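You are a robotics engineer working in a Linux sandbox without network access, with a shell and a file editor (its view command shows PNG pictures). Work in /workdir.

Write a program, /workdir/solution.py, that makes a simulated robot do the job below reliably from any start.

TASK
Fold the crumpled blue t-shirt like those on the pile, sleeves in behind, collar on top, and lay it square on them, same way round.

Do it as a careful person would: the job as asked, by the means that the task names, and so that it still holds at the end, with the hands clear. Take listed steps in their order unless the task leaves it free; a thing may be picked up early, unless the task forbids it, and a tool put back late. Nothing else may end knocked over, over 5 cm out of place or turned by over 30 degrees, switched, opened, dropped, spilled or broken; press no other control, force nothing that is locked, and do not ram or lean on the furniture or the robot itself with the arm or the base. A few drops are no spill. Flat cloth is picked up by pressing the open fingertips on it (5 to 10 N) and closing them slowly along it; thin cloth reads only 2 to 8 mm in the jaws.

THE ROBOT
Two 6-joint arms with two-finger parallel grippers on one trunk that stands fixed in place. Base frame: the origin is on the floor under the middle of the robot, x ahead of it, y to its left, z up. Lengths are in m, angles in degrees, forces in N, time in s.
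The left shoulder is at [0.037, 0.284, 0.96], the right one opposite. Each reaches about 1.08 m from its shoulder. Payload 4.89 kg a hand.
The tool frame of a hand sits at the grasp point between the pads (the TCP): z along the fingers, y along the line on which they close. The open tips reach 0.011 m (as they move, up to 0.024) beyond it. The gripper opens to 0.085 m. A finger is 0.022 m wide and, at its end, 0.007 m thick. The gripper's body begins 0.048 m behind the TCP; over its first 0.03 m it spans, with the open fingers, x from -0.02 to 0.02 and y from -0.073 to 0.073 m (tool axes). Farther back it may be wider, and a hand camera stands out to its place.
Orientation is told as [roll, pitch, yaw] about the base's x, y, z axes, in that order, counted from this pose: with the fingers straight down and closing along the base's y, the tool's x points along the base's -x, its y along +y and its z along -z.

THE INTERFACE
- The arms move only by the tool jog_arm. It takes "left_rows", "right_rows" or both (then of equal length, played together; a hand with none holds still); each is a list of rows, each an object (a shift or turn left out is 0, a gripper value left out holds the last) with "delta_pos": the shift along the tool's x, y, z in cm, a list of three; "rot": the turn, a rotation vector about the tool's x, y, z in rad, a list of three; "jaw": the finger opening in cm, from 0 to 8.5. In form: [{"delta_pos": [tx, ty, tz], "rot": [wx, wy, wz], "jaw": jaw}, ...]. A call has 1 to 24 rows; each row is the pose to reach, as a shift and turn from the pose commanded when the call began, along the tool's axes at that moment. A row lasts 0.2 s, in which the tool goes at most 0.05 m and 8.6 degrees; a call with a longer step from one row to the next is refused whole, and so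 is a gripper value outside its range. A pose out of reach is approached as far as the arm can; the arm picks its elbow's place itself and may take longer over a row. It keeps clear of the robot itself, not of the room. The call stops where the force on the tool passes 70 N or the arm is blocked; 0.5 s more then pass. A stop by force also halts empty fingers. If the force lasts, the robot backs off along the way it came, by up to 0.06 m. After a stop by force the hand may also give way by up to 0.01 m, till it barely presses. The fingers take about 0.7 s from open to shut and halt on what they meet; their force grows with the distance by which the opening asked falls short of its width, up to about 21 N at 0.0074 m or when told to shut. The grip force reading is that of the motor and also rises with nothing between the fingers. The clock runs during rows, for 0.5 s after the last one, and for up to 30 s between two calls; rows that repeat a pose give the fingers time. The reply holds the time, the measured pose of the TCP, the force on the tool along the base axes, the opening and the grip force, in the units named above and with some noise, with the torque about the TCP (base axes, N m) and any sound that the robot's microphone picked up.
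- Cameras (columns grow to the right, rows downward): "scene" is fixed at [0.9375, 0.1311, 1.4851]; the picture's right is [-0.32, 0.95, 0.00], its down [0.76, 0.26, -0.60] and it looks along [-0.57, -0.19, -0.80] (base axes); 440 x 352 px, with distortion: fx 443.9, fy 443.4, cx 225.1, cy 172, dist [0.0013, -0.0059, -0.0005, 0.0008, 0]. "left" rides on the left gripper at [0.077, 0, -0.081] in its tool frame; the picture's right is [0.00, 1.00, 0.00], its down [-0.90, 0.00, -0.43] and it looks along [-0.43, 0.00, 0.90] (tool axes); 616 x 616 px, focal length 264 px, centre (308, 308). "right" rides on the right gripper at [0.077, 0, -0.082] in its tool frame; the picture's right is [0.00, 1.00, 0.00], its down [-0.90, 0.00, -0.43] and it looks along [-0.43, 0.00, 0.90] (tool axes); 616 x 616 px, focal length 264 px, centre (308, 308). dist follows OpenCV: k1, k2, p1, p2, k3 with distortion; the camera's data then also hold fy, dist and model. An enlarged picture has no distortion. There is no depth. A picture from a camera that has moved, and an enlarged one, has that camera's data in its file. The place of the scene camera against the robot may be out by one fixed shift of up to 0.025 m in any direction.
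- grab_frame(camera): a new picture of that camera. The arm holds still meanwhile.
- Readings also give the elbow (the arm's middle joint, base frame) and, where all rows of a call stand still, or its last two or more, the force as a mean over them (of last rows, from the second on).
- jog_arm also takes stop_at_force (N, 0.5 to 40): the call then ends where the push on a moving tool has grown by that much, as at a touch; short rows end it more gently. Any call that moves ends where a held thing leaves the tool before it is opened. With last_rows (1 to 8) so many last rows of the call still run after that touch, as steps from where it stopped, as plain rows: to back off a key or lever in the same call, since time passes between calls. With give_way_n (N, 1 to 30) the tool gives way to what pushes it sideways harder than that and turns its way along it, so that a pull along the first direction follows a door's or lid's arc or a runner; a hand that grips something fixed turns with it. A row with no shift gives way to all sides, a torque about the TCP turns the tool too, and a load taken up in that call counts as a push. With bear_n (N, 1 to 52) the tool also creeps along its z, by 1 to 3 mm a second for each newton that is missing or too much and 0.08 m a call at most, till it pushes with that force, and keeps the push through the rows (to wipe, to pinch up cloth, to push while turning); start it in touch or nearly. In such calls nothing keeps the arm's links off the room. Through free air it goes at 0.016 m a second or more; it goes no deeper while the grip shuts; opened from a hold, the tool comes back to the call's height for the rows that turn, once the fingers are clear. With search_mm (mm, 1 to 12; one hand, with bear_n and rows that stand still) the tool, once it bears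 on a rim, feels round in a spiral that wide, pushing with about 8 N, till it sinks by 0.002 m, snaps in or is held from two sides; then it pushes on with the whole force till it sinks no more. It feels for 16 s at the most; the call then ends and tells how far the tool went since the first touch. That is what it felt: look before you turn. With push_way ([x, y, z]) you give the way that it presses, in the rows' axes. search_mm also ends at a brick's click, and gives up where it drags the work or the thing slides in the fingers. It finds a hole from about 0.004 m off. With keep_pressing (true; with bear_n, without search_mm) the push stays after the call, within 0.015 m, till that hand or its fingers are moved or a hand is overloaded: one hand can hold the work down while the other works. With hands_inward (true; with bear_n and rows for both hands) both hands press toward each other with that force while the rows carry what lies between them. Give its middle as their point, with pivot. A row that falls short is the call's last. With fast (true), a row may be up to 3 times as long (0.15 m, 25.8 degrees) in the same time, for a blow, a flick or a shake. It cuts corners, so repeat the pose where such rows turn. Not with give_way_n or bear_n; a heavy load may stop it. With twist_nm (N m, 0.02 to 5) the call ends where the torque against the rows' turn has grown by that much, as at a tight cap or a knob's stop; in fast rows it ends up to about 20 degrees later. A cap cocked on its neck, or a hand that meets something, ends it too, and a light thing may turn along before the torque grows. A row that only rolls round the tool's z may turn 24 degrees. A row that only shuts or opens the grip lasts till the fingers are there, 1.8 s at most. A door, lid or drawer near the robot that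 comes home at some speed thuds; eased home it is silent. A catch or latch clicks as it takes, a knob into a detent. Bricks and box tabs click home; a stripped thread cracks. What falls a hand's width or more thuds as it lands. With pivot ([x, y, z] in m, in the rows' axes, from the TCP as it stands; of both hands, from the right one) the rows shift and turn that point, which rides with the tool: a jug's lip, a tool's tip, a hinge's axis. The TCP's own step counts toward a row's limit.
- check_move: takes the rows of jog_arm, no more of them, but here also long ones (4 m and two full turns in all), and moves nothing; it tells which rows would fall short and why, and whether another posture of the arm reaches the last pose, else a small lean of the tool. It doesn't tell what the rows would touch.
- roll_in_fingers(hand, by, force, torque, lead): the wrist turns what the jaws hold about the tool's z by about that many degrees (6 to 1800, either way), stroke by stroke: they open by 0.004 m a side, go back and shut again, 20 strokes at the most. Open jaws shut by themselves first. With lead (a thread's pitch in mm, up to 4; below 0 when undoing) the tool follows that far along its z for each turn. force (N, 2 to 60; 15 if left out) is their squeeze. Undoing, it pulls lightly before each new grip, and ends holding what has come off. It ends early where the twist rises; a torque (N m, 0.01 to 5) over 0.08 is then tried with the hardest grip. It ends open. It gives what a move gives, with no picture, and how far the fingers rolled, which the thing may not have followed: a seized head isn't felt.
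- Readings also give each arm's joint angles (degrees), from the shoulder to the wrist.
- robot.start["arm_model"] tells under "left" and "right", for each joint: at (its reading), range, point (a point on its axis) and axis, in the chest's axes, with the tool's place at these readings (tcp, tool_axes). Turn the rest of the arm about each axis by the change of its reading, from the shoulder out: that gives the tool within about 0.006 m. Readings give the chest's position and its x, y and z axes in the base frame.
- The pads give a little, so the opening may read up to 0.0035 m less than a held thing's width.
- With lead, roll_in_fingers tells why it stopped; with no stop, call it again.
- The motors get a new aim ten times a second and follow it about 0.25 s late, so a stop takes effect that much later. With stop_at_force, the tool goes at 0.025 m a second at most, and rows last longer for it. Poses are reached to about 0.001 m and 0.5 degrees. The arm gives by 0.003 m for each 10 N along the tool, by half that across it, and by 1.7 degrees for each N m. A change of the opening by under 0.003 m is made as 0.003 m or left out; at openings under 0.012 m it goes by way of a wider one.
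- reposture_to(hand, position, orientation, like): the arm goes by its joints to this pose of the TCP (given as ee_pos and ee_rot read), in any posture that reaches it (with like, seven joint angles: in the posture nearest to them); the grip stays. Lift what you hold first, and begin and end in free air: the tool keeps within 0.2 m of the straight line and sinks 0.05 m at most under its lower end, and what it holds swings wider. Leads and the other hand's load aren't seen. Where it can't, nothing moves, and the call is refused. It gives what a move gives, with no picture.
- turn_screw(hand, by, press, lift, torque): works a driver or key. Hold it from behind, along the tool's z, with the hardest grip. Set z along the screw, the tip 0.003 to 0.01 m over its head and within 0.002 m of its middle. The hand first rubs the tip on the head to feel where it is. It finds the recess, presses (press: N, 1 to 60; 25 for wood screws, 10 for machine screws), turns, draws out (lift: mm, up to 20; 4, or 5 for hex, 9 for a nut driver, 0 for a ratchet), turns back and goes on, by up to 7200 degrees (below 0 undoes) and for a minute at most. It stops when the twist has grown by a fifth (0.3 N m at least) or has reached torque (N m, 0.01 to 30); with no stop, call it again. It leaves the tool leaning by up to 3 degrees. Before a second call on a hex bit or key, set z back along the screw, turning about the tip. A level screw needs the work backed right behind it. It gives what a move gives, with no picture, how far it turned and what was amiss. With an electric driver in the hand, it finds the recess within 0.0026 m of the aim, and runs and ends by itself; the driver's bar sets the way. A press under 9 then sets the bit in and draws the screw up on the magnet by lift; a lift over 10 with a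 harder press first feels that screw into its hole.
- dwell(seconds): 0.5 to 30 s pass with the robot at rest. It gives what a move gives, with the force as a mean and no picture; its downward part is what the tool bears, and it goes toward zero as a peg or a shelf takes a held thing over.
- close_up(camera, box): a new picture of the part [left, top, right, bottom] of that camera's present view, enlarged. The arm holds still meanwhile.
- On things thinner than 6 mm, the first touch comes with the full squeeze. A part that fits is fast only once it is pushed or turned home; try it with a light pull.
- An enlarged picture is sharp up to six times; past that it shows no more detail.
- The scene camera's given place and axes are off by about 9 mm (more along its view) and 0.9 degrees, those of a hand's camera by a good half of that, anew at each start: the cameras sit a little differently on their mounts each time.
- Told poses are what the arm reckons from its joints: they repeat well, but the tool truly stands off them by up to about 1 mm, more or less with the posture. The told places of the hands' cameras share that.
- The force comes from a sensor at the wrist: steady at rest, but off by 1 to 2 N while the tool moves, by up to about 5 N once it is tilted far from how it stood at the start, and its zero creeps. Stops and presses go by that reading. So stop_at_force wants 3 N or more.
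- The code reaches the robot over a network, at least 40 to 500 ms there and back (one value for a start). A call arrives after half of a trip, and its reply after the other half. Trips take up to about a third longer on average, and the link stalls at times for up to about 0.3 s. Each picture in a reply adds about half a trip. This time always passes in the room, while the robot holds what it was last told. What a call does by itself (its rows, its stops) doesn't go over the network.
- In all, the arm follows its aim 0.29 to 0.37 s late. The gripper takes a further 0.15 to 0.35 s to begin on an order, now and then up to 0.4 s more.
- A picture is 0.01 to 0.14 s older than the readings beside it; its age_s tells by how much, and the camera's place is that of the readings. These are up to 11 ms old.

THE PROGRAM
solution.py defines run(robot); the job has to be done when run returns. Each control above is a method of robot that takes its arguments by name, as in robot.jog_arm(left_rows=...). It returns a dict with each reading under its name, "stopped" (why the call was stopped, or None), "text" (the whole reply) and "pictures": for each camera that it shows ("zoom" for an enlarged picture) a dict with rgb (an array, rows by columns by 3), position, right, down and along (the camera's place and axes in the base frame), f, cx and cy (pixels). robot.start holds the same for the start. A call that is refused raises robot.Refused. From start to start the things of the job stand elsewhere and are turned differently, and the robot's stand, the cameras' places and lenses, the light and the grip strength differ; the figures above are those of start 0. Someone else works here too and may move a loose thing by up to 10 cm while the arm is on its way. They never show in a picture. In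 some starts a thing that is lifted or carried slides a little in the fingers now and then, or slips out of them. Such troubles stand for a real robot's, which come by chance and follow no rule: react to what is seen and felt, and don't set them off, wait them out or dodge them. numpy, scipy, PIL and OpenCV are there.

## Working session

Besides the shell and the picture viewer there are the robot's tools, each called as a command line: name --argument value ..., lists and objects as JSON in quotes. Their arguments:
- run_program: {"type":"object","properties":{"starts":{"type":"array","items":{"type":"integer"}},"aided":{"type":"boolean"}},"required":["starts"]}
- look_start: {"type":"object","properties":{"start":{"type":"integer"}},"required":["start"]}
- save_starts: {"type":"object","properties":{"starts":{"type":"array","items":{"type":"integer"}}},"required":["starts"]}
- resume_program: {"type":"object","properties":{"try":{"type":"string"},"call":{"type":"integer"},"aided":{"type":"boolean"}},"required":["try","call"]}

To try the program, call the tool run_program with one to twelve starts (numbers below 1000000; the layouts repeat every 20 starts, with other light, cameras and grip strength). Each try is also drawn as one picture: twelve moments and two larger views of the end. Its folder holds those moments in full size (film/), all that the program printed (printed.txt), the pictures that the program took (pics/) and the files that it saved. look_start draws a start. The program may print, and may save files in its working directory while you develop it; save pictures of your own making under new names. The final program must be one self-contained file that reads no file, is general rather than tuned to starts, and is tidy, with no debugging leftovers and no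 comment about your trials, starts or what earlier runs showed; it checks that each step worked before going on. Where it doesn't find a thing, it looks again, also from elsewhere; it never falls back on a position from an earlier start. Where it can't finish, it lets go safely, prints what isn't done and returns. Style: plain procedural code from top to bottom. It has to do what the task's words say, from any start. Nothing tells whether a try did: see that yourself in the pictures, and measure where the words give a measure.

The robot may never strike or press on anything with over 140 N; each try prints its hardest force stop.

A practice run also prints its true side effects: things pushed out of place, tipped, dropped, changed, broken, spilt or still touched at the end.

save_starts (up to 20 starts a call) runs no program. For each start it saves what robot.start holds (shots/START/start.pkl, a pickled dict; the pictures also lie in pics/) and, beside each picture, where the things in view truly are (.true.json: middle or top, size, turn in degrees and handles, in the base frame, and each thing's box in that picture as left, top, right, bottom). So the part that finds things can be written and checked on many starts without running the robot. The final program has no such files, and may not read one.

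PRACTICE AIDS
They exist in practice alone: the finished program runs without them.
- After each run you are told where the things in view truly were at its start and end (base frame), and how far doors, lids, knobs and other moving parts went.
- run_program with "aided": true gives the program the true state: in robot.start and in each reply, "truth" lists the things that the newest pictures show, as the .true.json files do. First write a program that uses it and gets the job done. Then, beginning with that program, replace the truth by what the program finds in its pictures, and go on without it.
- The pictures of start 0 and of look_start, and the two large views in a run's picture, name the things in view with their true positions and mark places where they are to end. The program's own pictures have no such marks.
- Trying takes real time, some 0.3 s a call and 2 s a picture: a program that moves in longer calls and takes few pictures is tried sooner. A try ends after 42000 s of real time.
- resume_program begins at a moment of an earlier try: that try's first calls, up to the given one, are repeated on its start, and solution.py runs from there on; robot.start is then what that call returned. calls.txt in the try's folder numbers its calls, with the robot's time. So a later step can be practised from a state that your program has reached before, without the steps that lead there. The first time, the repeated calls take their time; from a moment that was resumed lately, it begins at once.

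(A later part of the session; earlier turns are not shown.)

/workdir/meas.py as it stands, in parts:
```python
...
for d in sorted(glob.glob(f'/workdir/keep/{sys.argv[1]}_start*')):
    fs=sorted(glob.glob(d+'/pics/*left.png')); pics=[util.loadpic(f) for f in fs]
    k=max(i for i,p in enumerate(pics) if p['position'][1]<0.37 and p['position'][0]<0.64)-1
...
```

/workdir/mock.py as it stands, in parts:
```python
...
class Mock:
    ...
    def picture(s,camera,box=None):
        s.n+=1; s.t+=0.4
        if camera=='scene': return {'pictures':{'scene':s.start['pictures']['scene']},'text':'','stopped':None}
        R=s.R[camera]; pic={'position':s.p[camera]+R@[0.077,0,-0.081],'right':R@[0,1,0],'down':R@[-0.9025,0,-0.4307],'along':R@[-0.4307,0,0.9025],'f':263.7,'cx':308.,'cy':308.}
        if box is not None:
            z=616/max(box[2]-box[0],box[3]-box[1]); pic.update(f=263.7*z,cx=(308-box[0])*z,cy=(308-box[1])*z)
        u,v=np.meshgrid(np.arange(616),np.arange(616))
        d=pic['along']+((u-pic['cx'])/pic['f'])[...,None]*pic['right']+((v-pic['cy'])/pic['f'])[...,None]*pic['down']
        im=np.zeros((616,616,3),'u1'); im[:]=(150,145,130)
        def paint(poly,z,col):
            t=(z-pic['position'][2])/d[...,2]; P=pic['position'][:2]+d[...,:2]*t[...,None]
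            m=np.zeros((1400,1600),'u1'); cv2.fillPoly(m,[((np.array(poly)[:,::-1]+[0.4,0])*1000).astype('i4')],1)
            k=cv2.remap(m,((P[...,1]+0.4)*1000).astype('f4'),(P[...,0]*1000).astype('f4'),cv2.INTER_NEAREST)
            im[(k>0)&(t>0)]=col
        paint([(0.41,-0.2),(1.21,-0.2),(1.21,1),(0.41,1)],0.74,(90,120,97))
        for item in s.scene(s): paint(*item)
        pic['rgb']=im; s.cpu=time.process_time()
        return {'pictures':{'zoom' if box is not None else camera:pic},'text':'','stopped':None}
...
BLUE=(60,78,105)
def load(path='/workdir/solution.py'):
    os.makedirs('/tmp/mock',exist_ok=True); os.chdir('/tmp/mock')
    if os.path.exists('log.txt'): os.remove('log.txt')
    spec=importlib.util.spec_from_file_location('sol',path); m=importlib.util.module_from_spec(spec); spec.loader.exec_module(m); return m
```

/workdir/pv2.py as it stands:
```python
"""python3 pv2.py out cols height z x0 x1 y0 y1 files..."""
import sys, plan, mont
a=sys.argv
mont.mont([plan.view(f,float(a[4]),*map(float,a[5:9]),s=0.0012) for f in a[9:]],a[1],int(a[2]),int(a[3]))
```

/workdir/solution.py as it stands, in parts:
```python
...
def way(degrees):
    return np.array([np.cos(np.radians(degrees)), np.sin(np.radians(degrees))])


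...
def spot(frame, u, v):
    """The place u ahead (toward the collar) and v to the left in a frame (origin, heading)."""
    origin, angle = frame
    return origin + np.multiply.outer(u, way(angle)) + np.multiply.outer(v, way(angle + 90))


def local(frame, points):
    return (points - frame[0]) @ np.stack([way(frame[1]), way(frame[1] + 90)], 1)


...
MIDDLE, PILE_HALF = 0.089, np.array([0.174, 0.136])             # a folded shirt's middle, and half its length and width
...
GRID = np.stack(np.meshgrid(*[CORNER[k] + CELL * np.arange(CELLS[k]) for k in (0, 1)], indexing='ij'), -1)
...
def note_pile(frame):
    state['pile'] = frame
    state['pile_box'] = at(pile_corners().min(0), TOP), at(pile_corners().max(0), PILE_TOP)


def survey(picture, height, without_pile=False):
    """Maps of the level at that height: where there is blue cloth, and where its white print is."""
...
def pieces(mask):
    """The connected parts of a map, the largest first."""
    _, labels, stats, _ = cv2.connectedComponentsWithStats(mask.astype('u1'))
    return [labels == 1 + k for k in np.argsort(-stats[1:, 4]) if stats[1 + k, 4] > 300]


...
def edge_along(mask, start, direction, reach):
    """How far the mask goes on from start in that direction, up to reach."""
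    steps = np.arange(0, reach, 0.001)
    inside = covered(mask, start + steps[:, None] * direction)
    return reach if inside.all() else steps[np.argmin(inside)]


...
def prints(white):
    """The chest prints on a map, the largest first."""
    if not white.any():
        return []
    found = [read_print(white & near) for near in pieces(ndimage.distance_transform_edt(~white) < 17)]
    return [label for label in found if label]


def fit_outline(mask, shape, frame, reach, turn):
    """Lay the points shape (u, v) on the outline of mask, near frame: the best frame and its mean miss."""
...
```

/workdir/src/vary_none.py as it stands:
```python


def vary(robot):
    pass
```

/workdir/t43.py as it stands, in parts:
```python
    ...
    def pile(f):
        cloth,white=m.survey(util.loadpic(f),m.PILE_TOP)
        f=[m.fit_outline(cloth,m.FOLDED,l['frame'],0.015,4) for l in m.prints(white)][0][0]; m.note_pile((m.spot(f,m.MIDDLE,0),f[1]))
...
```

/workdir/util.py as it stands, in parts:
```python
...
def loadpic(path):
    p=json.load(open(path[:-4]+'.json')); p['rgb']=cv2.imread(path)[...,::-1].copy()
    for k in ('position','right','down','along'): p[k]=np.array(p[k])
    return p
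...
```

View /workdir/v/a.jpg

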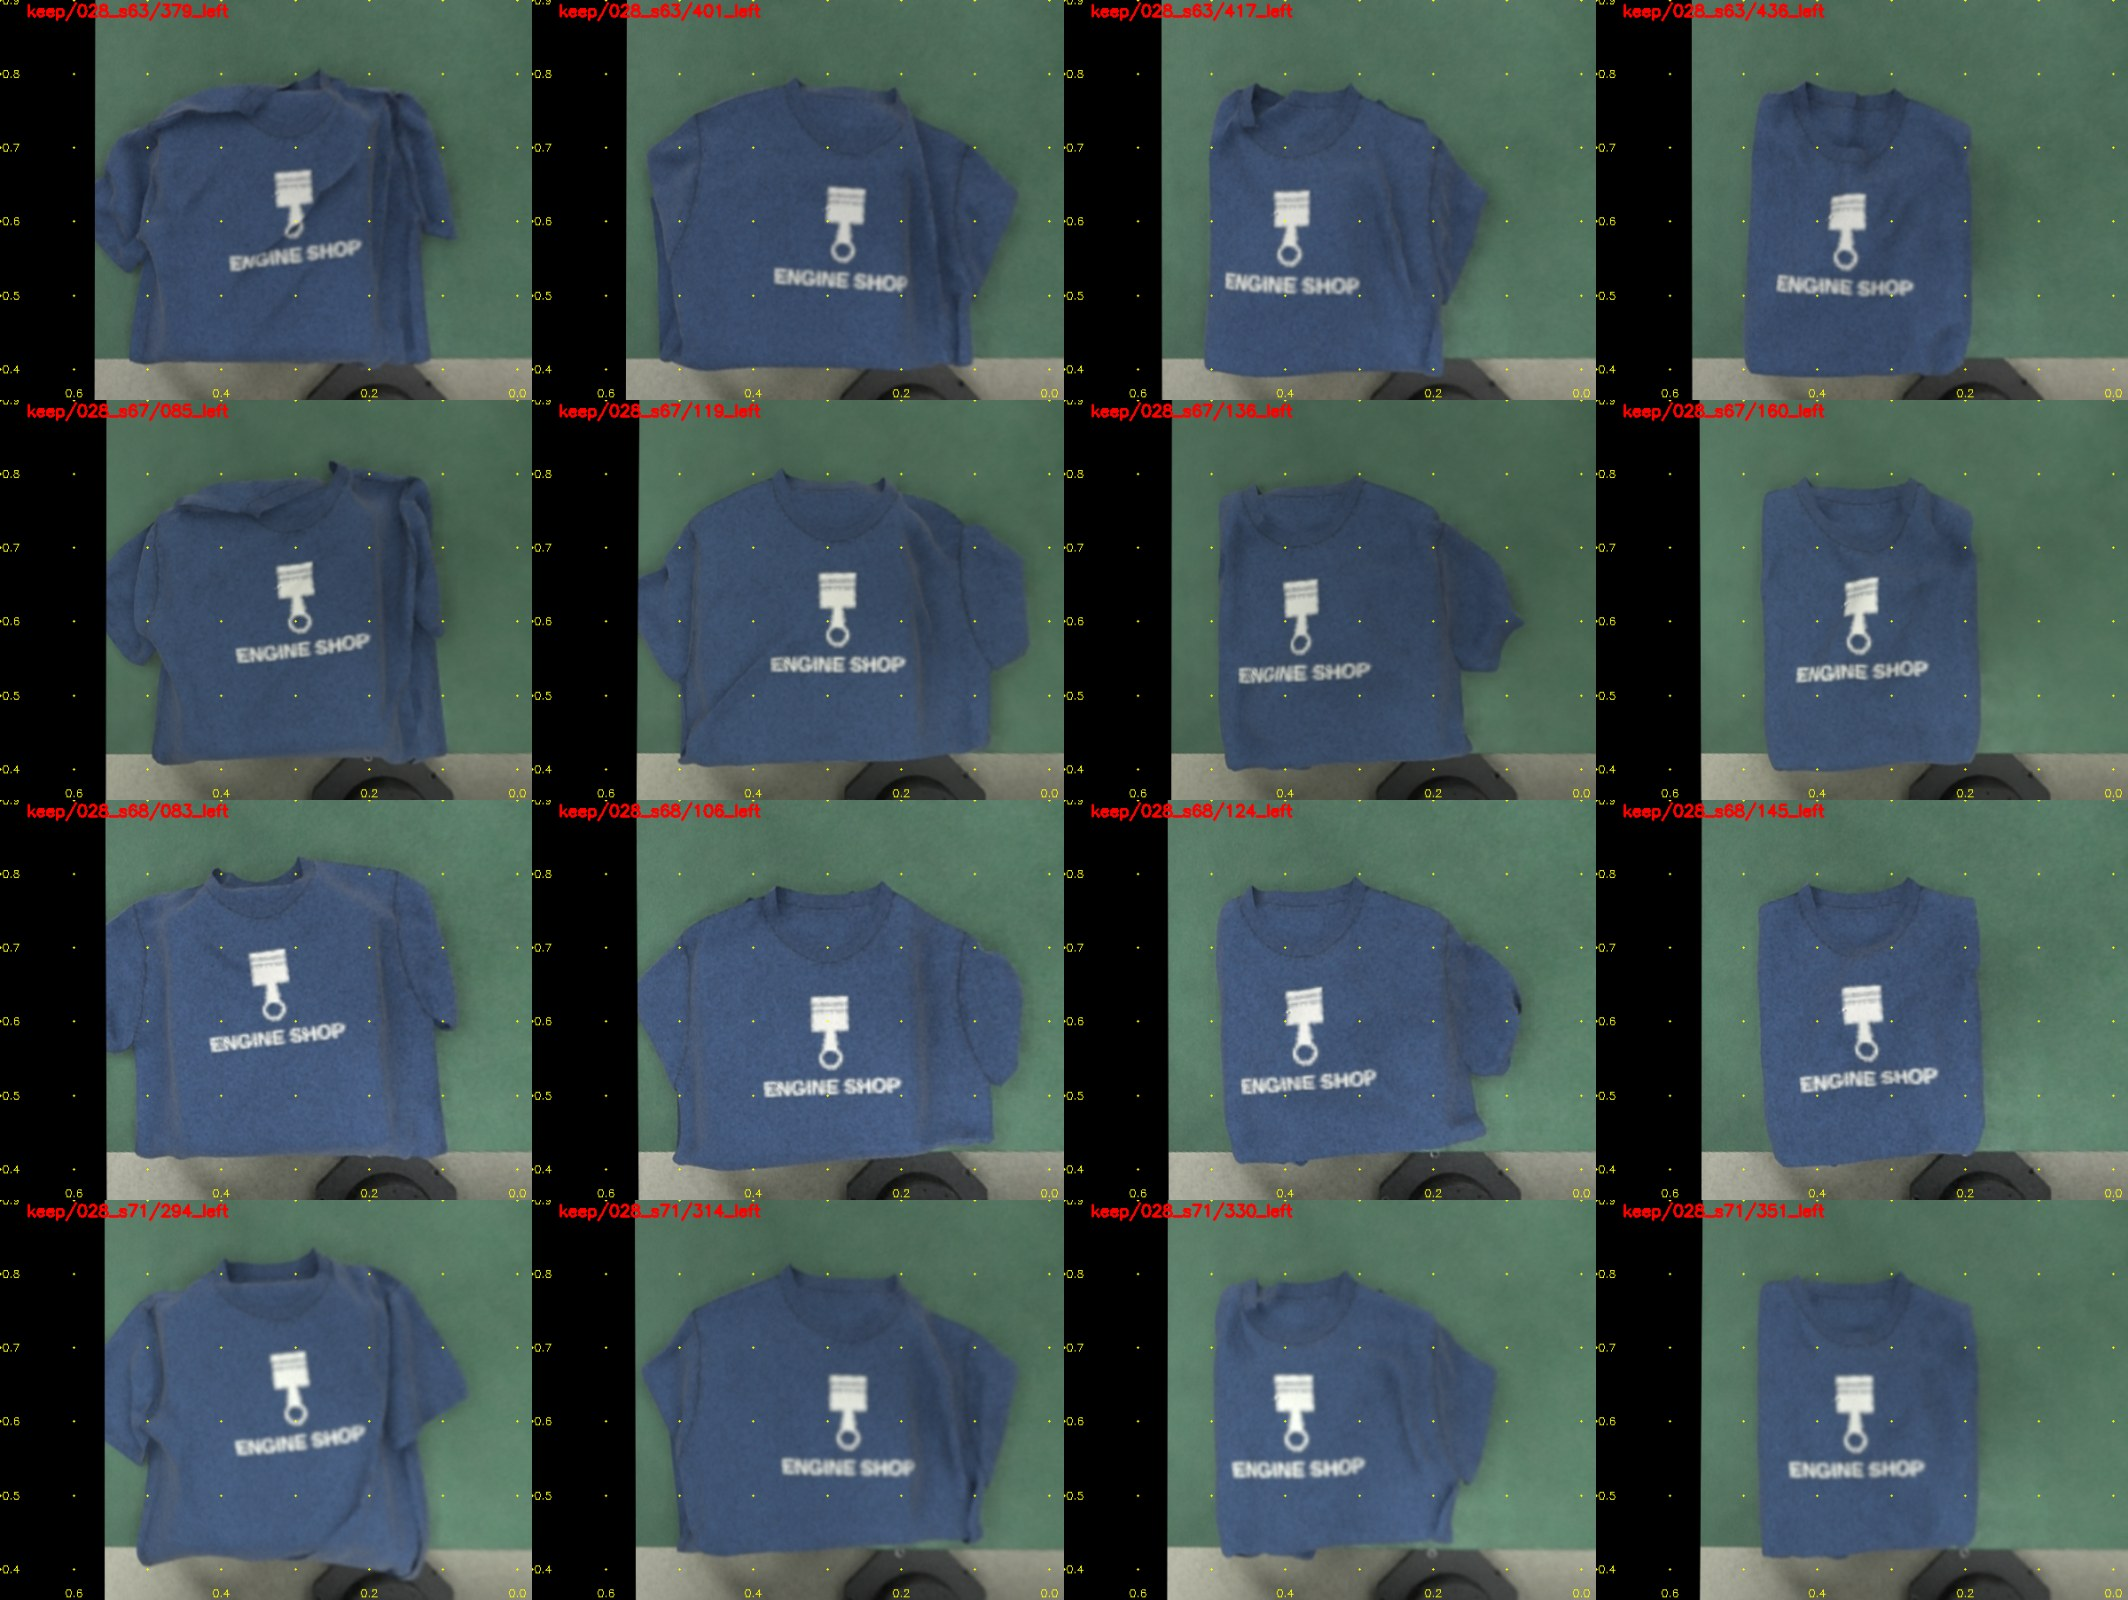

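View /workdir/runs/028_start67/film.png

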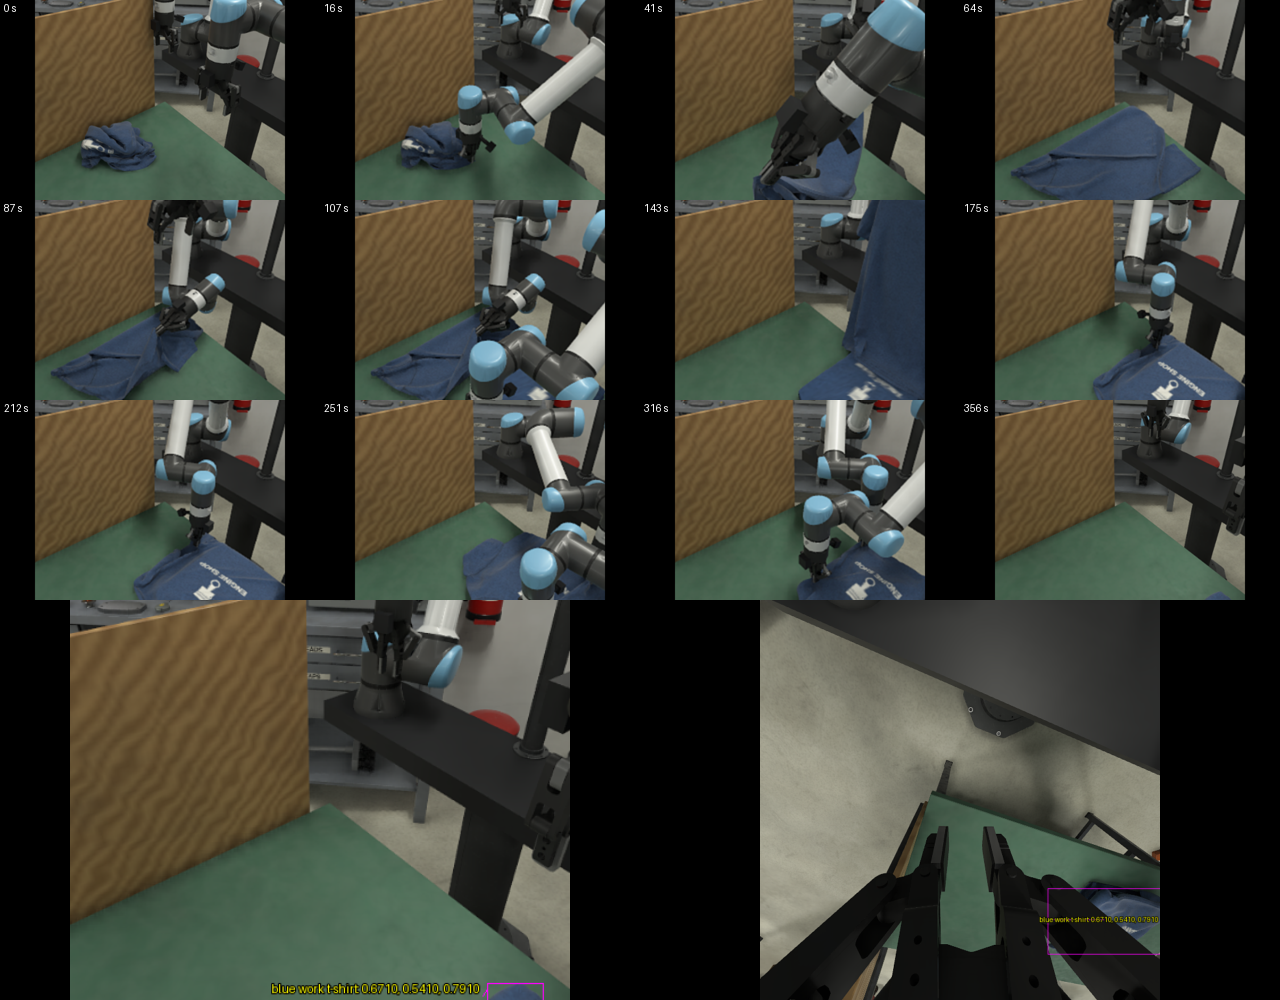

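```bash
cd /workdir; cat > t50.py <<'E'
import mock,util,glob,numpy as np,sys,cv2
m=mock.load('/workdir/solution.py')
def near_edge(P,vs): return [np.median([(-P[np.abs(P[:,1]-v-dv)<0.003,0]).max(initial=0) for dv in (-0.01,0,0.01)]) for v in vs]
rows=[]
for r in ('020','024','028'):
  for d in sorted(glob.glob(f'/workdir/keep/{r}_start*')):
    try:
        fs=sorted(glob.glob(d+'/pics/*left.png')); pics=[util.loadpic(f) for f in fs[-14:]]
        k=max(i for i,p in enumerate(pics) if p['position'][1]<0.37 and p['position'][0]<0.64)-1
        cloth,white=m.survey(pics[k-5],m.PILE_TOP)
        f=[m.fit_outline(cloth,m.FOLDED,l['frame'],0.015,4) for l in m.prints(white)][0][0]; pile=(m.spot(f,m.MIDDLE,0),f[1]); m.note_pile(pile)
        out=[d[-11:]]
        f1=m.prints(m.survey(pics[k-3],m.PILE_TOP+0.004)[1])[0]['frame']
        c=m.survey(pics[k-3],m.TOP+0.006)[0]
        ahead,across=m.local(pile,m.spot(f1,m.CROSS,0)); sp=[]
        for side in (1,-1):
            edge=0.08+m.edge_along(c,m.spot(f1,m.CROSS+0.015,side*0.08),m.way(f1[1]+90*side),0.145)
            sp.append(m.spot(f1,m.CROSS,side*max(edge-0.02,m.PILE_HALF[1]+0.032-side*across)))
        s='pile %.3f %+4.1f | front x %.3f turn %+5.1f across %+3d pinch x %.3f %.3f'%(pile[0][0],pile[1],f1[0][0],f1[1],1000*across,sp[0][0],sp[1][0])
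        for j,lev in ((k-2,0.008),(k,0.012)):
            f2=m.prints(m.survey(pics[j],m.PILE_TOP+lev)[1])[0]['frame']
            P=m.local(pile,m.GRID[m.pieces(m.survey(pics[j],m.PILE_TOP+lev)[0])[0]])
            n=near_edge(P,(0.1,0,-0.1)); t=m.local(pile,f2[0])[0]
            s+=' | text %+4d near %3d %3d %3d far %3d len %3d'%(1000*t,*(1000*np.array(n)),1000*P[:,0].max(),1000*(P[:,0].max()-P[:,0].min()))
        print(d[-2:],s)
    except Exception as e: print(d,e)
E
python3 -W ignore t50.py
```

```text
48 pile 0.605 +3.0 | front x 0.617 turn  +4.5 across -24 pinch x 0.517 0.548 | text  -94 near 182 181 185 far 169 len 355 | text  -86 near 176 173 177 far 175 len 354
49 pile 0.610 +3.4 | front x 0.597 turn  -1.5 across +38 pinch x 0.516 0.506 | text -107 near 181 180 186 far 178 len 366 | text  -99 near 166 170 172 far 185 len 358
50 pile 0.596 +2.9 | front x 0.589 turn  +1.5 across  +5 pinch x 0.500 0.510 | text  -90 near 189 189 193 far 181 len 375 | text  -87 near 187 190 195 far 182 len 379
51 pile 0.607 +2.3 | front x 0.594 turn  +0.5 across  -8 pinch x 0.507 0.511 | text  -88 near 185 177 177 far 179 len 367 | text  -85 near 179 177 173 far 182 len 363
52 pile 0.604 +3.5 | front x 0.592 turn  -1.0 across +54 pinch x 0.510 0.503 | text -100 near 189 188 190 far 175 len 367 | text  -91 near 185 180 180 far 182 len 368
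53 pile 0.604 +2.4 | front x 0.607 turn  +2.5 across  -4 pinch x 0.515 0.530 | text  -96 near 182 180 185 far 179 len 365 | text  -85 near 172 174 180 far 179 len 360
54 pile 0.607 +2.5 | front x 0.592 turn  -1.5 across  +2 pinch x 0.512 0.502 | text  -79 near 182 181 185 far 191 len 379 | text  -83 near 186 185 195 far 168 len 365
55 pile 0.609 +2.6 | front x 0.597 turn  +0.5 across +10 pinch x 0.510 0.514 | text  -97 near 185 181 182 far 179 len 365 | text  -88 near 180 177 181 far 182 len 365
56 pile 0.604 +2.3 | front x 0.602 turn  +1.0 across  +8 pinch x 0.514 0.521 | text  -94 near 185 185 188 far 178 len 367 | text  -85 near 177 175 177 far 185 len 363
57 pile 0.608 +3.4 | front x 0.588 turn  -1.5 across +37 pinch x 0.508 0.498 | text  -87 near 175 175 176 far 180 len 358 | text  -86 near 170 172 177 far 182 len 360
58 pile 0.606 +3.0 | front x 0.607 turn  +1.5 across -24 pinch x 0.517 0.528 | text  -93 near 189 186 188 far 185 len 375 | text  -86 near 184 181 178 far 190 len 375
59 pile 0.607 +2.8 | front x 0.592 turn  +5.5 across -39 pinch x 0.487 0.526 | text  -81 near 178 181 184 far 194 len 379 | text  -85 near 181 181 188 far 187 len 377
60 pile 0.600 +1.5 | front x 0.587 turn  +0.5 across  +5 pinch x 0.501 0.504 | text  -95 near 189 188 192 far 186 len 382 | text  -82 near 185 178 182 far 192 len 378
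61 pile 0.610 +3.0 | front x 0.590 turn  +4.5 across  -5 pinch x 0.491 0.521 | text  -86 near 174 172 171 far 184 len 360 | text  -85 near 178 172 169 far 184 len 363
62 pile 0.605 +2.7 | front x 0.586 turn  +1.0 across  +9 pinch x 0.497 0.504 | text  -83 near 181 179 178 far 179 len 361 | text  -89 near 182 181 186 far 177 len 365
63 pile 0.595 +0.2 | front x 0.556 turn  +8.0 across -58 pinch x 0.440 0.493 | text  -73 near 188 186 191 far 199 len 392 | text  -80 near 198 196 198 far 193 len 392
64 pile 0.601 +2.8 | front x 0.590 turn  +9.5 across -50 pinch x 0.470 0.538 | text  -93 near 186 182 184 far 177 len 365 | text  -85 near 182 180 186 far 181 len 369
65 pile 0.608 +3.4 | front x 0.568 turn  +2.0 across +27 pinch x 0.476 0.490 | text  -93 near 179 176 175 far 183 len 364 | text  -85 near 174 170 169 far 187 len 363
66 pile 0.612 +2.0 | front x 0.584 turn  +0.0 across  +7 pinch x 0.499 0.499 | text  -78 near 168 172 171 far 189 len 362 | text  -87 near 170 173 179 far 180 len 363
67 pile 0.601 +3.0 | front x 0.564 turn  +7.5 across -45 pinch x 0.452 0.502 | text  -60 near 186 187 192 far 206 len 400 | text  -67 near 192 191 194 far 195 len 390
68 pile 0.604 +2.5 | front x 0.579 turn  +7.0 across  -9 pinch x 0.471 0.520 | text  -93 near 196 190 189 far 179 len 376 | text  -80 near 190 186 184 far 185 len 377
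69 pile 0.603 +0.9 | front x 0.591 turn  +1.5 across  -8 pinch x 0.501 0.511 | text  -91 near 179 178 182 far 175 len 358 | text  -89 near 177 179 182 far 178 len 362
70 pile 0.602 +2.6 | front x 0.586 turn  +1.0 across +13 pinch x 0.498 0.504 | text -104 near 192 192 197 far 175 len 374 | text  -88 near 184 180 181 far 187 len 371
71 pile 0.608 +2.4 | front x 0.575 turn  +7.0 across -52 pinch x 0.463 0.508 | text  -72 near 180 178 174 far 204 len 386 | text  -70 near 182 178 180 far 191 len 378
```

```bash
cd /workdir; cat > t51.py <<'E'
import mock,util,glob,numpy as np,sys,cv2,json
m=mock.load('/workdir/solution.py')
for d,c,yaw in (('keep/028_start64',(0.697,0.54),-3),('keep/028_start68',(0.694,0.512),-1),('keep/024_start48',(0.694,0.512),-1),('keep/020_start44',(0.697,0.54),-3)):
    fs=sorted(glob.glob(d+'/pics/*left.png')); p=util.loadpic(fs[1])
    for h in (0.779,0.769):
        c0,w0=m.survey(p,h)
        P=m.local((np.array(c),yaw),m.GRID[c0]); P=P[(abs(P)<(0.24,0.19)).all(1)]
        print(d,h,p['position'].round(3),P.min(0).round(3),P.max(0).round(3),np.ptp(P,axis=0).round(3))
E
python3 -W ignore t51.py; python3 - <<'E'
import cv2,json
im=cv2.imread('/workdir/shots/4/pics/000_left.png')
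for t in json.load(open('/workdir/shots/4/pics/000_left.true.json')):
    print(t) if 'shirt' in t['name'] else 0
E
python3 pv2.py v/a.jpg 2 700 0.772 0.46 0.92 0.31 0.77 $(ls keep/028_start64/pics/*left.png | sed -n 2p) $(ls keep/028_start64/pics/*left.png | tail -1) $(ls keep/028_start67/pics/*left.png | sed -n 2p) $(ls keep/028_start67/pics/*left.png | tail -1)
```

```text
Traceback (most recent call last):
  File "/workdir/t51.py", line 4, in <module>
    fs=sorted(glob.glob(d+'/pics/*left.png')); p=util.loadpic(fs[1])
                                                              ~~^^^
IndexError: list index out of range
Traceback (most recent call last):
  File "<stdin>", line 4, in <module>
TypeError: string indices must be integers, not 'str'
```

View /workdir/v/a.jpg

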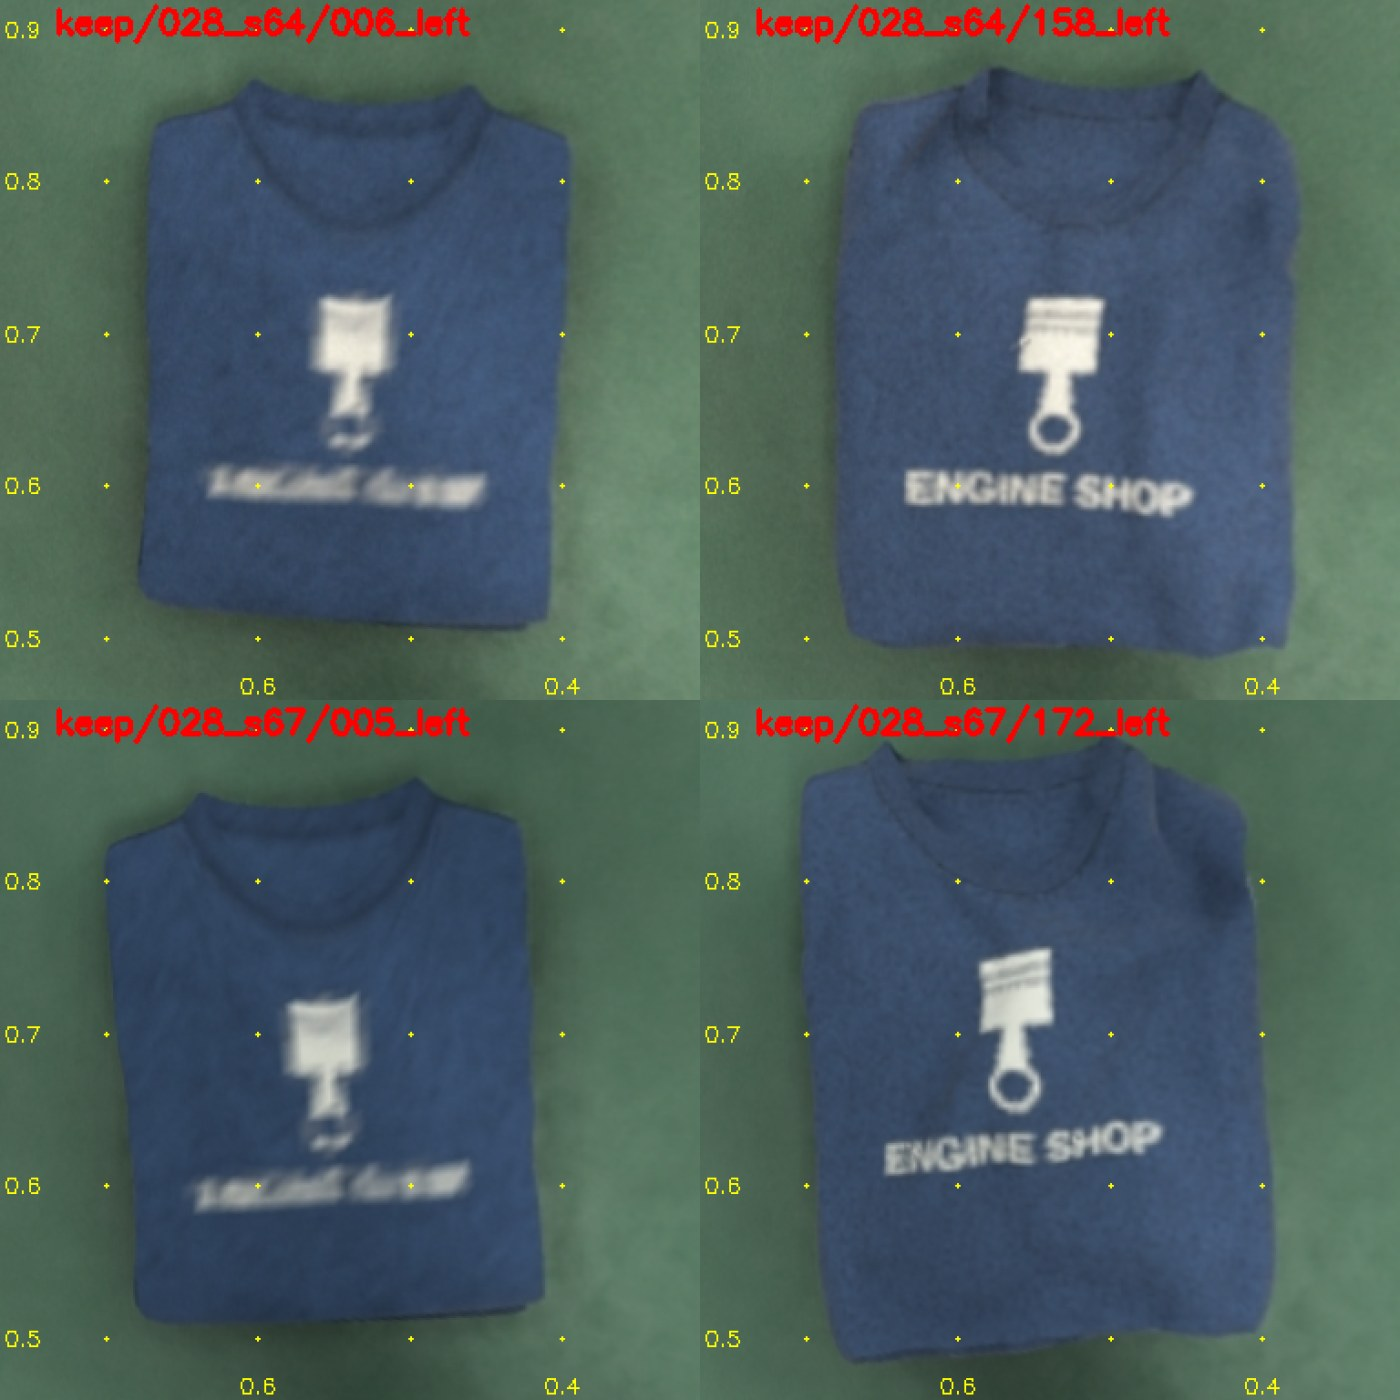

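```bash
cd /workdir; sed -i "s#glob.glob(d+#glob.glob('/workdir/'+d+#; s#,('keep/020_start44',(0.697,0.54),-3)##" t51.py; python3 -W ignore t51.py; nproc; for d in runs/028_* runs/024_start5[0-3] runs/02[1-3]_* runs/02[5-7]_*; do echo $d $(tail -1 $d/calls.txt) $(stat -c %y $d/solution.py | cut -c6-19) first $(stat -c %y $d/pics/$(ls $d/pics | head -1) | cut -c12-19) last $(stat -c %y $d/pics/$(ls $d/pics | tail -1) | cut -c12-19) film $(stat -c %y $d/film.png | cut -c12-19); done
```

```text
keep/028_start64 0.779 [0.72  0.551 1.301] [-0.181 -0.136] [0.169 0.138] [0.35  0.274]
keep/028_start64 0.769 [0.72  0.551 1.301] [-0.185 -0.14 ] [0.171 0.14 ] [0.356 0.28 ]
keep/028_start68 0.779 [0.72 0.55 1.3 ] [-0.179 -0.134] [0.171 0.14 ] [0.35  0.275]
keep/028_start68 0.769 [0.72 0.55 1.3 ] [-0.183 -0.137] [0.173 0.142] [0.356 0.279]
keep/024_start48 0.779 [0.72  0.548 1.3  ] [-0.175 -0.137] [0.167 0.132] [0.343 0.269]
keep/024_start48 0.769 [0.72  0.548 1.3  ] [-0.179 -0.14 ] [0.171 0.134] [0.351 0.274]
2
runs/028_start60 346 933.0 s grab_frame 01-03 21:32:25 first 00:00:00 last 00:00:00 film 00:00:00
runs/028_start61 135 377.5 s grab_frame 01-03 21:31:57 first 00:00:00 last 00:00:00 film 00:00:00
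runs/028_start62 136 360.1 s grab_frame 01-03 21:31:55 first 00:00:00 last 00:00:00 film 00:00:00
runs/028_start63 392 1016.1 s grab_frame 01-03 21:31:57 first 00:00:00 last 00:00:00 film 00:00:00
runs/028_start64 126 332.5 s grab_frame 01-03 21:32:24 first 00:00:00 last 00:00:00 film 00:00:00
runs/028_start65 127 368.7 s grab_frame 01-03 21:32:23 first 00:00:00 last 00:00:00 film 00:00:00
runs/028_start66 137 394.1 s grab_frame 01-03 21:31:57 first 00:00:00 last 00:00:00 film 00:00:00
runs/028_start67 137 355.8 s grab_frame 01-03 21:32:25 first 00:00:00 last 00:00:00 film 00:00:00
runs/028_start68 123 313.9 s grab_frame 01-03 21:32:22 first 00:00:00 last 00:00:00 film 00:00:00
runs/028_start69 386 984.5 s grab_frame 01-03 21:32:24 first 00:00:00 last 00:00:00 film 00:00:00
runs/028_start70 136 367.1 s grab_frame 01-03 21:31:57 first 00:00:00 last 00:00:00 film 00:00:00
runs/028_start71 312 855.3 s grab_frame 01-03 21:31:55 first 00:00:00 last 00:00:00 film 00:00:00
runs/024_start50 127 347.1 s grab_frame 01-03 12:59:21 first 00:00:00 last 00:00:00 film 00:00:00
runs/024_start51 139 388.7 s grab_frame 01-03 12:59:37 first 00:00:00 last 00:00:00 film 00:00:00
runs/024_start52 123 314.9 s grab_frame 01-03 12:59:21 first 00:00:00 last 00:00:00 film 00:00:00
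runs/024_start53 171 449.6 s grab_frame 01-03 12:59:20 first 00:00:00 last 00:00:00 film 00:00:00
runs/021_start43 119 293.2 s close_up 01-03 11:44:23 first 00:00:00 last 00:00:00 film 00:00:00
runs/022_start43 132 310.5 s close_up 01-03 12:43:52 first 00:00:00 last 00:00:00 film 00:00:00
runs/023_start43 124 313.7 s close_up 01-03 12:49:39 first 00:00:00 last 00:00:00 film 00:00:00
runs/025_start49 99 224.6 s grab_frame 01-03 19:58:23 first 00:00:00 last 00:00:00 film 00:00:00
runs/026_start49 79 210.6 s grab_frame 01-03 20:35:08 first 00:00:00 last 00:00:00 film 00:00:00
runs/027_start49 63 162.5 s grab_frame 01-03 20:52:21 first 00:00:00 last 00:00:00 film 00:00:00
```

```bash
cd /workdir; cat > t52.py <<'E'
import glob,json,sys,numpy as np
for s in (60,63,71,62):
    fs=sorted(glob.glob(f'/workdir/keep/028_start{s}/pics/*left.png'))
    pos=[json.load(open(f[:-4]+'.json')) for f in fs]
    pos=[np.array(p.get('position',p.get('pos'))) for p in pos]
    ok=[p[1]<0.37 and p[0]<0.62 and abs(p[2]-1.34)<0.015 for p in pos]
    k=next(i for i in range(len(ok)-3) if all(ok[i:i+4]))
    print(' '.join(f[9:] for f in fs[k:k+4]))
E
python3 pv2.py v/a.jpg 4 400 0.785 0.36 0.90 -0.02 0.70 $(python3 t52.py); grep -n "def take_cross" -A14 src/main.py | head -20; cat build.sh
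```

```text
778:def take_cross():
779-    """Take both ends of the cross fold, where they lie on the table beside the pile."""
780-    picture, frame = find_front(PILE_TOP + 0.004)
781-    ahead, across = local(state['pile'], spot(frame, CROSS, 0))
782-    if not -0.16 < ahead < -0.04 or abs(across) > 0.06:
783-        raise Failed('the shirt does not lie over the middle of the pile')
784-    cloth, spots = survey(picture, TOP + 0.006)[0], {}
785-    for hand, side in SIDE.items():
786-        edge = 0.08 + edge_along(cloth, spot(frame, CROSS + 0.015, side * 0.08), way(frame[1] + 90 * side), 0.145)
787-        clear = PILE_HALF[1] + 0.032 - side * across
788-        mark('side', round(edge, 3), round(clear, 3))
789-        spots[hand] = spot(frame, CROSS, side * max(edge - 0.02, clear)), frame[1] + 90, -90 if hand == 'left' else 70
790-    pinch(spots, opening=4.5, press=0.003, enough=0.0025)
791-
792-
# sh build.sh vary_file : development build;  sh build.sh final : the tidy file
cd /workdir
if [ "$1" = final ]; then grep -vE '^\s*(mark|trace)\(' src/main.py > solution.py; else cat src/main.py src/debug.py ${1:-src/vary_none.py} > solution.py; fi
python3 -m pyflakes solution.py 2>/dev/null
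```

View /workdir/v/a.jpg

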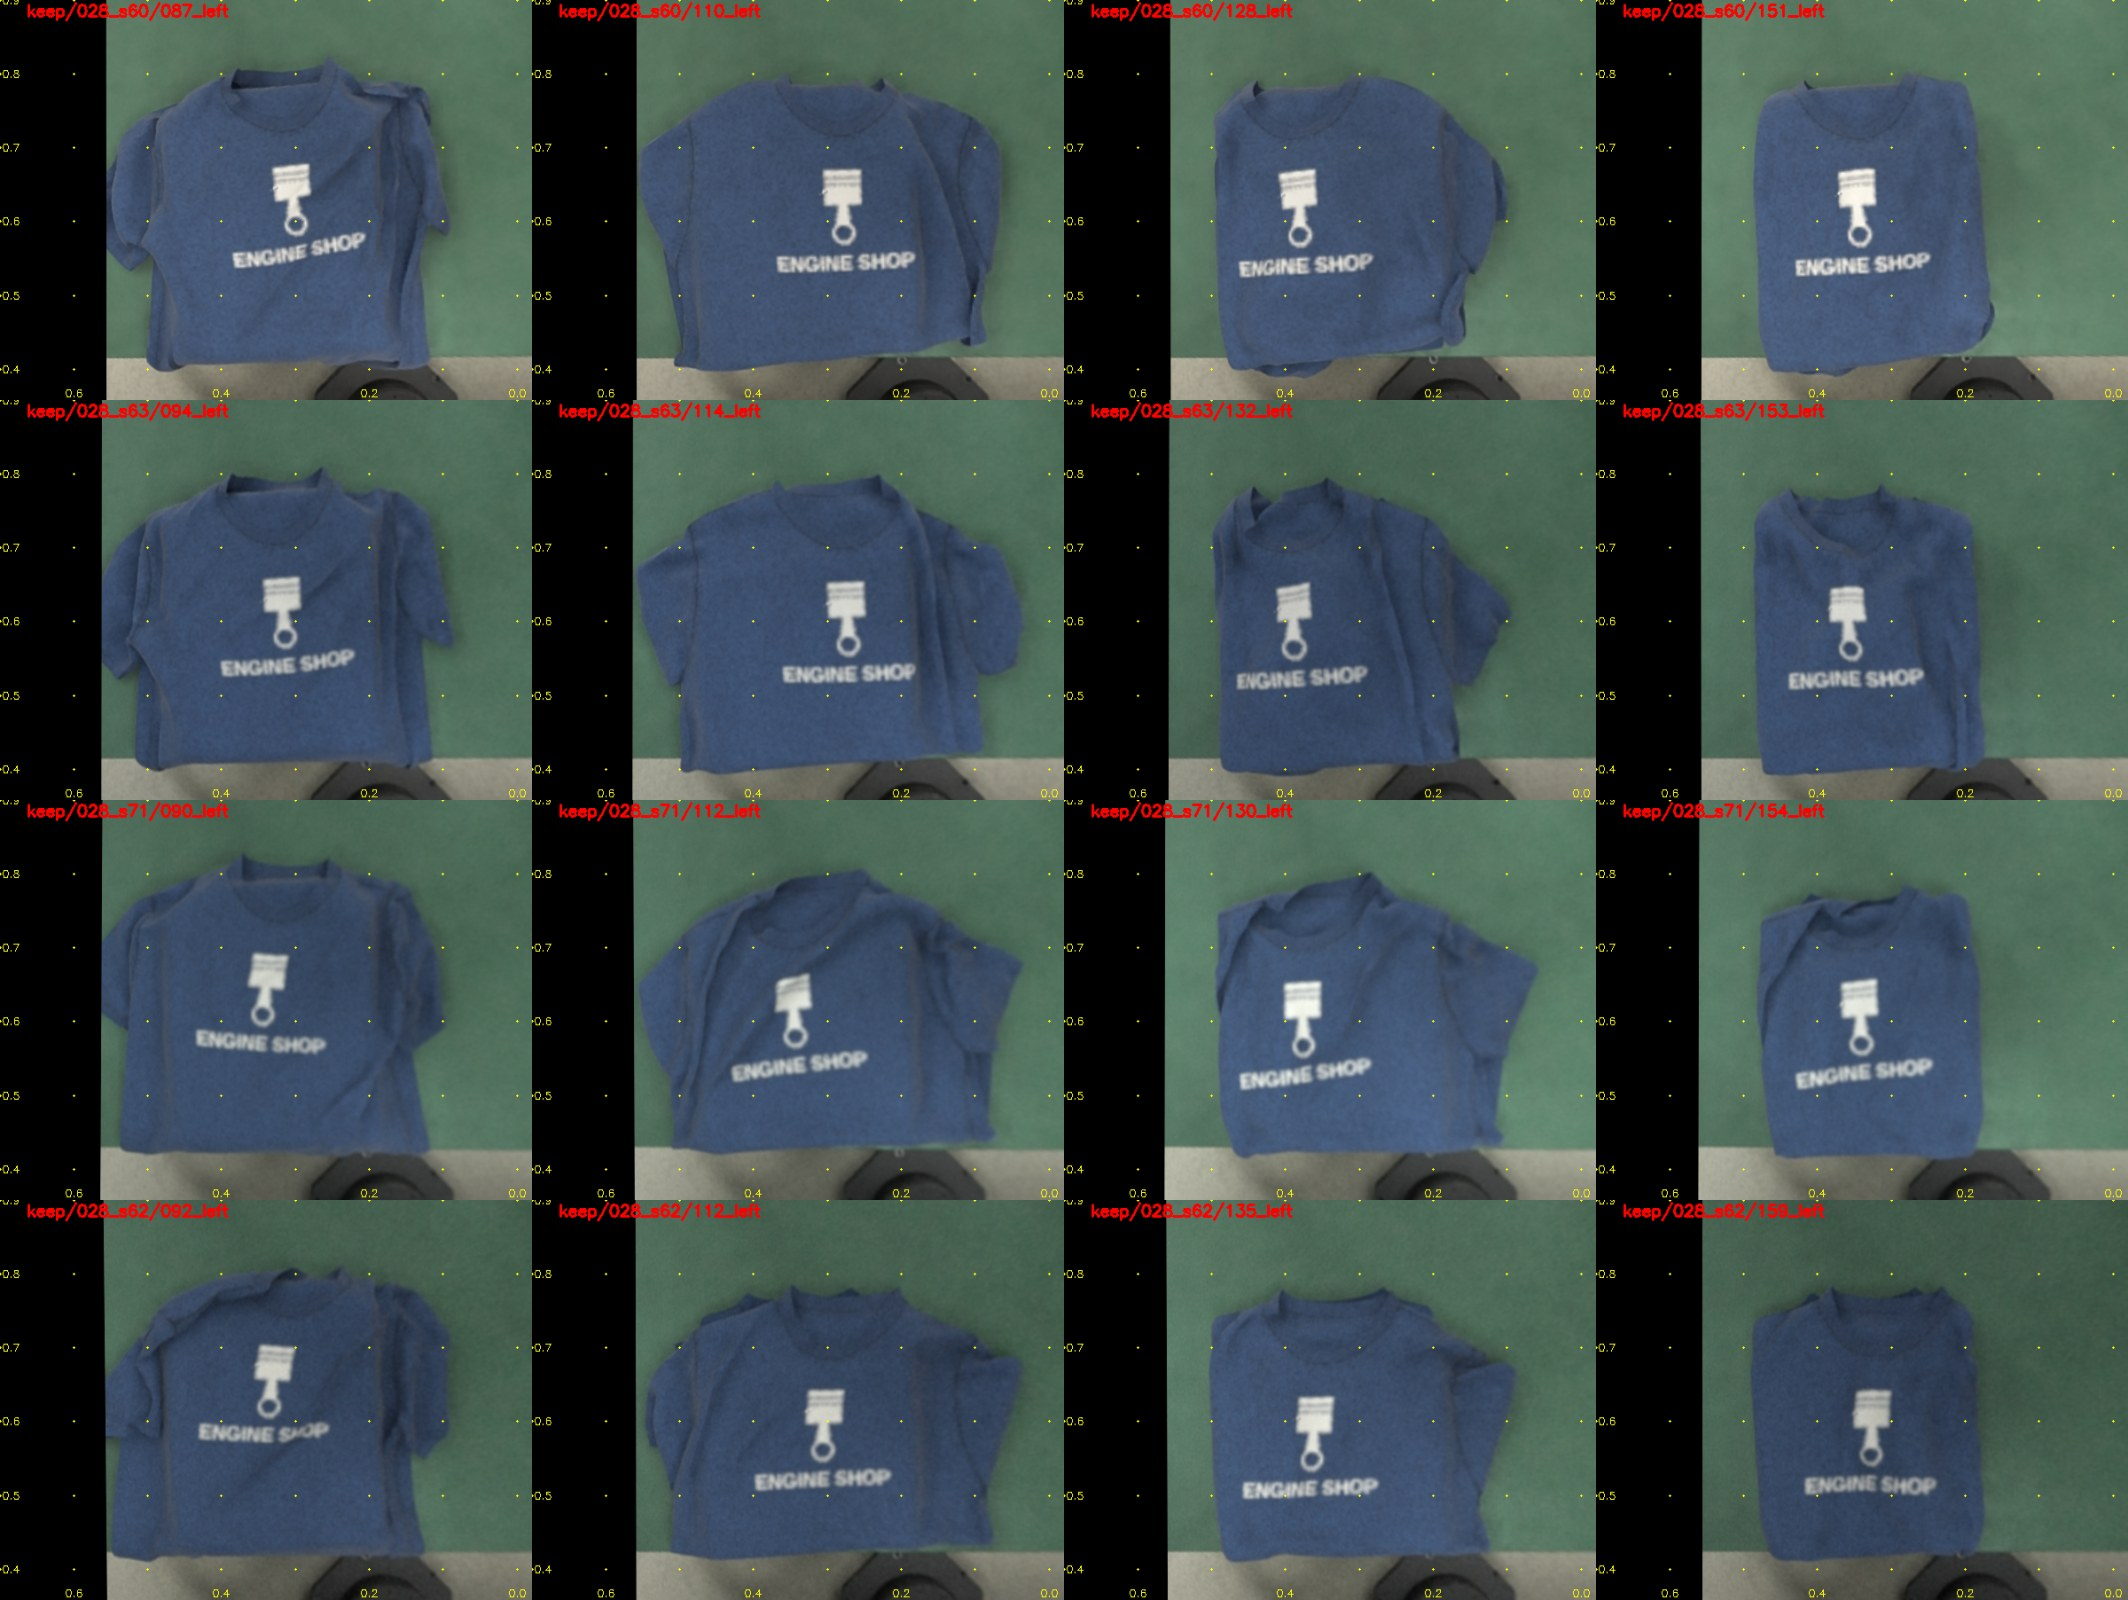

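```bash
cd /workdir; cat > t53.py <<'E'
import mock,util,glob,json,numpy as np
m=mock.load('/workdir/solution.py')
R=[]
for d in sorted(glob.glob('/workdir/keep/02[48]_start*')):
    fs=sorted(glob.glob(d+'/pics/*left.png'))
    pos=[json.load(open(f[:-4]+'.json')) for f in fs]
    pos=[np.array(p.get('position',p.get('pos'))) for p in pos]
    ok=[p[1]<0.37 and p[0]<0.62 and abs(p[2]-1.34)<0.015 for p in pos]
    ks=[i for i in range(1,len(ok)-3) if all(ok[i:i+4]) and not ok[i-1]]
    for k in ks:
        p0,p1,p2,p4=[util.loadpic(fs[j]) for j in (k-2,k,k+1,k+3)]
        cloth,white=m.survey(p0,m.PILE_TOP)
        f=[m.fit_outline(cloth,m.FOLDED,l['frame'],0.015,4) for l in m.prints(white)][0][0]; pile=(m.spot(f,m.MIDDLE,0),f[1])
        f1=m.prints(m.survey(p1,m.PILE_TOP+0.004)[1])[0]['frame']
        e=m.spot(f1,m.CROSS,np.array([0.2,-0.2]))
        c,w=m.survey(p2,m.PILE_TOP+0.004); f2=m.prints(w)[0]['frame']
        n=[0.03+m.edge_along(c,m.spot(f2,-0.03,v),m.way(f2[1]+180),0.2) for v in (0.15,-0.15)]
        P=m.local(pile,m.GRID[m.pieces(m.survey(p4,m.PILE_TOP+0.005)[0])[0]])
        R.append([int(d[-2:]),*e[:,0],*n,*m.local(pile,e)[:,0],*np.ptp(P,axis=0)])
R=np.array(R); R=R[np.argsort(R[:,1])]
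np.set_printoptions(precision=3,suppress=True,linewidth=150); print(R)
for j in (3,4):
    A=np.c_[np.ones(len(R)),R[:,1]-0.5,R[:,2]-0.51]; b=np.linalg.lstsq(A,R[:,j],rcond=None)[0]; print(b,R[:,j].std().round(4),(R[:,j]-A@b).std().round(4))
E
python3 -W ignore t53.py
```

```text
[[63.     0.438  0.48   0.126  0.11  -0.151 -0.127  0.39   0.308]
 [60.     0.441  0.514  0.136  0.111 -0.148 -0.099  0.4    0.317]
 [63.     0.444  0.499  0.129  0.102 -0.151 -0.096  0.399  0.31 ]
 [67.     0.453  0.506  0.133  0.12  -0.14  -0.109  0.397  0.298]
 [71.     0.466  0.515  0.116  0.098 -0.136 -0.104  0.384  0.304]
 [68.     0.471  0.519  0.106  0.083 -0.126 -0.094  0.384  0.303]
 [64.     0.473  0.539  0.101  0.086 -0.121 -0.074  0.376  0.297]
 [65.     0.476  0.49   0.09   0.074 -0.119 -0.128  0.369  0.304]
 [59.     0.488  0.526  0.098  0.09  -0.111 -0.092  0.383  0.302]
 [61.     0.49   0.521  0.094  0.08  -0.111 -0.1    0.369  0.306]
 [70.     0.497  0.504  0.095  0.09  -0.095 -0.107  0.376  0.302]
 [62.     0.497  0.504  0.1    0.094 -0.098 -0.11   0.371  0.308]
 [66.     0.499  0.499  0.089  0.097 -0.106 -0.12   0.369  0.311]
 [71.     0.499  0.475  0.095  0.126 -0.1   -0.141  0.372  0.302]
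 [50.     0.499  0.51   0.099  0.105 -0.087 -0.097  0.384  0.308]
 [60.     0.501  0.504  0.1    0.088 -0.094 -0.101  0.383  0.303]
 [69.     0.501  0.511  0.092  0.084 -0.099 -0.095  0.367  0.295]
 [51.     0.507  0.511  0.094  0.092 -0.092 -0.105  0.368  0.303]
 [57.     0.508  0.498  0.09   0.088 -0.086 -0.12   0.365  0.306]
 [55.     0.51   0.514  0.095  0.081 -0.089 -0.104  0.371  0.298]
 [52.     0.51   0.503  0.089  0.08  -0.079 -0.11   0.373  0.301]
 [54.     0.513  0.502  0.098  0.111 -0.086 -0.113  0.37   0.305]
 [53.     0.514  0.531  0.094  0.078 -0.082 -0.081  0.366  0.295]
 [56.     0.514  0.521  0.092  0.087 -0.082 -0.091  0.368  0.302]
 [48.     0.516  0.548  0.087  0.083 -0.08  -0.069  0.359  0.293]
 [49.     0.517  0.506  0.077  0.075 -0.079 -0.113  0.362  0.306]
 [58.     0.517  0.528  0.098  0.087 -0.08  -0.09   0.38   0.315]]
[ 0.096 -0.536  0.061] 0.0145 0.0068
[ 0.091 -0.2   -0.325] 0.0134 0.0108
```

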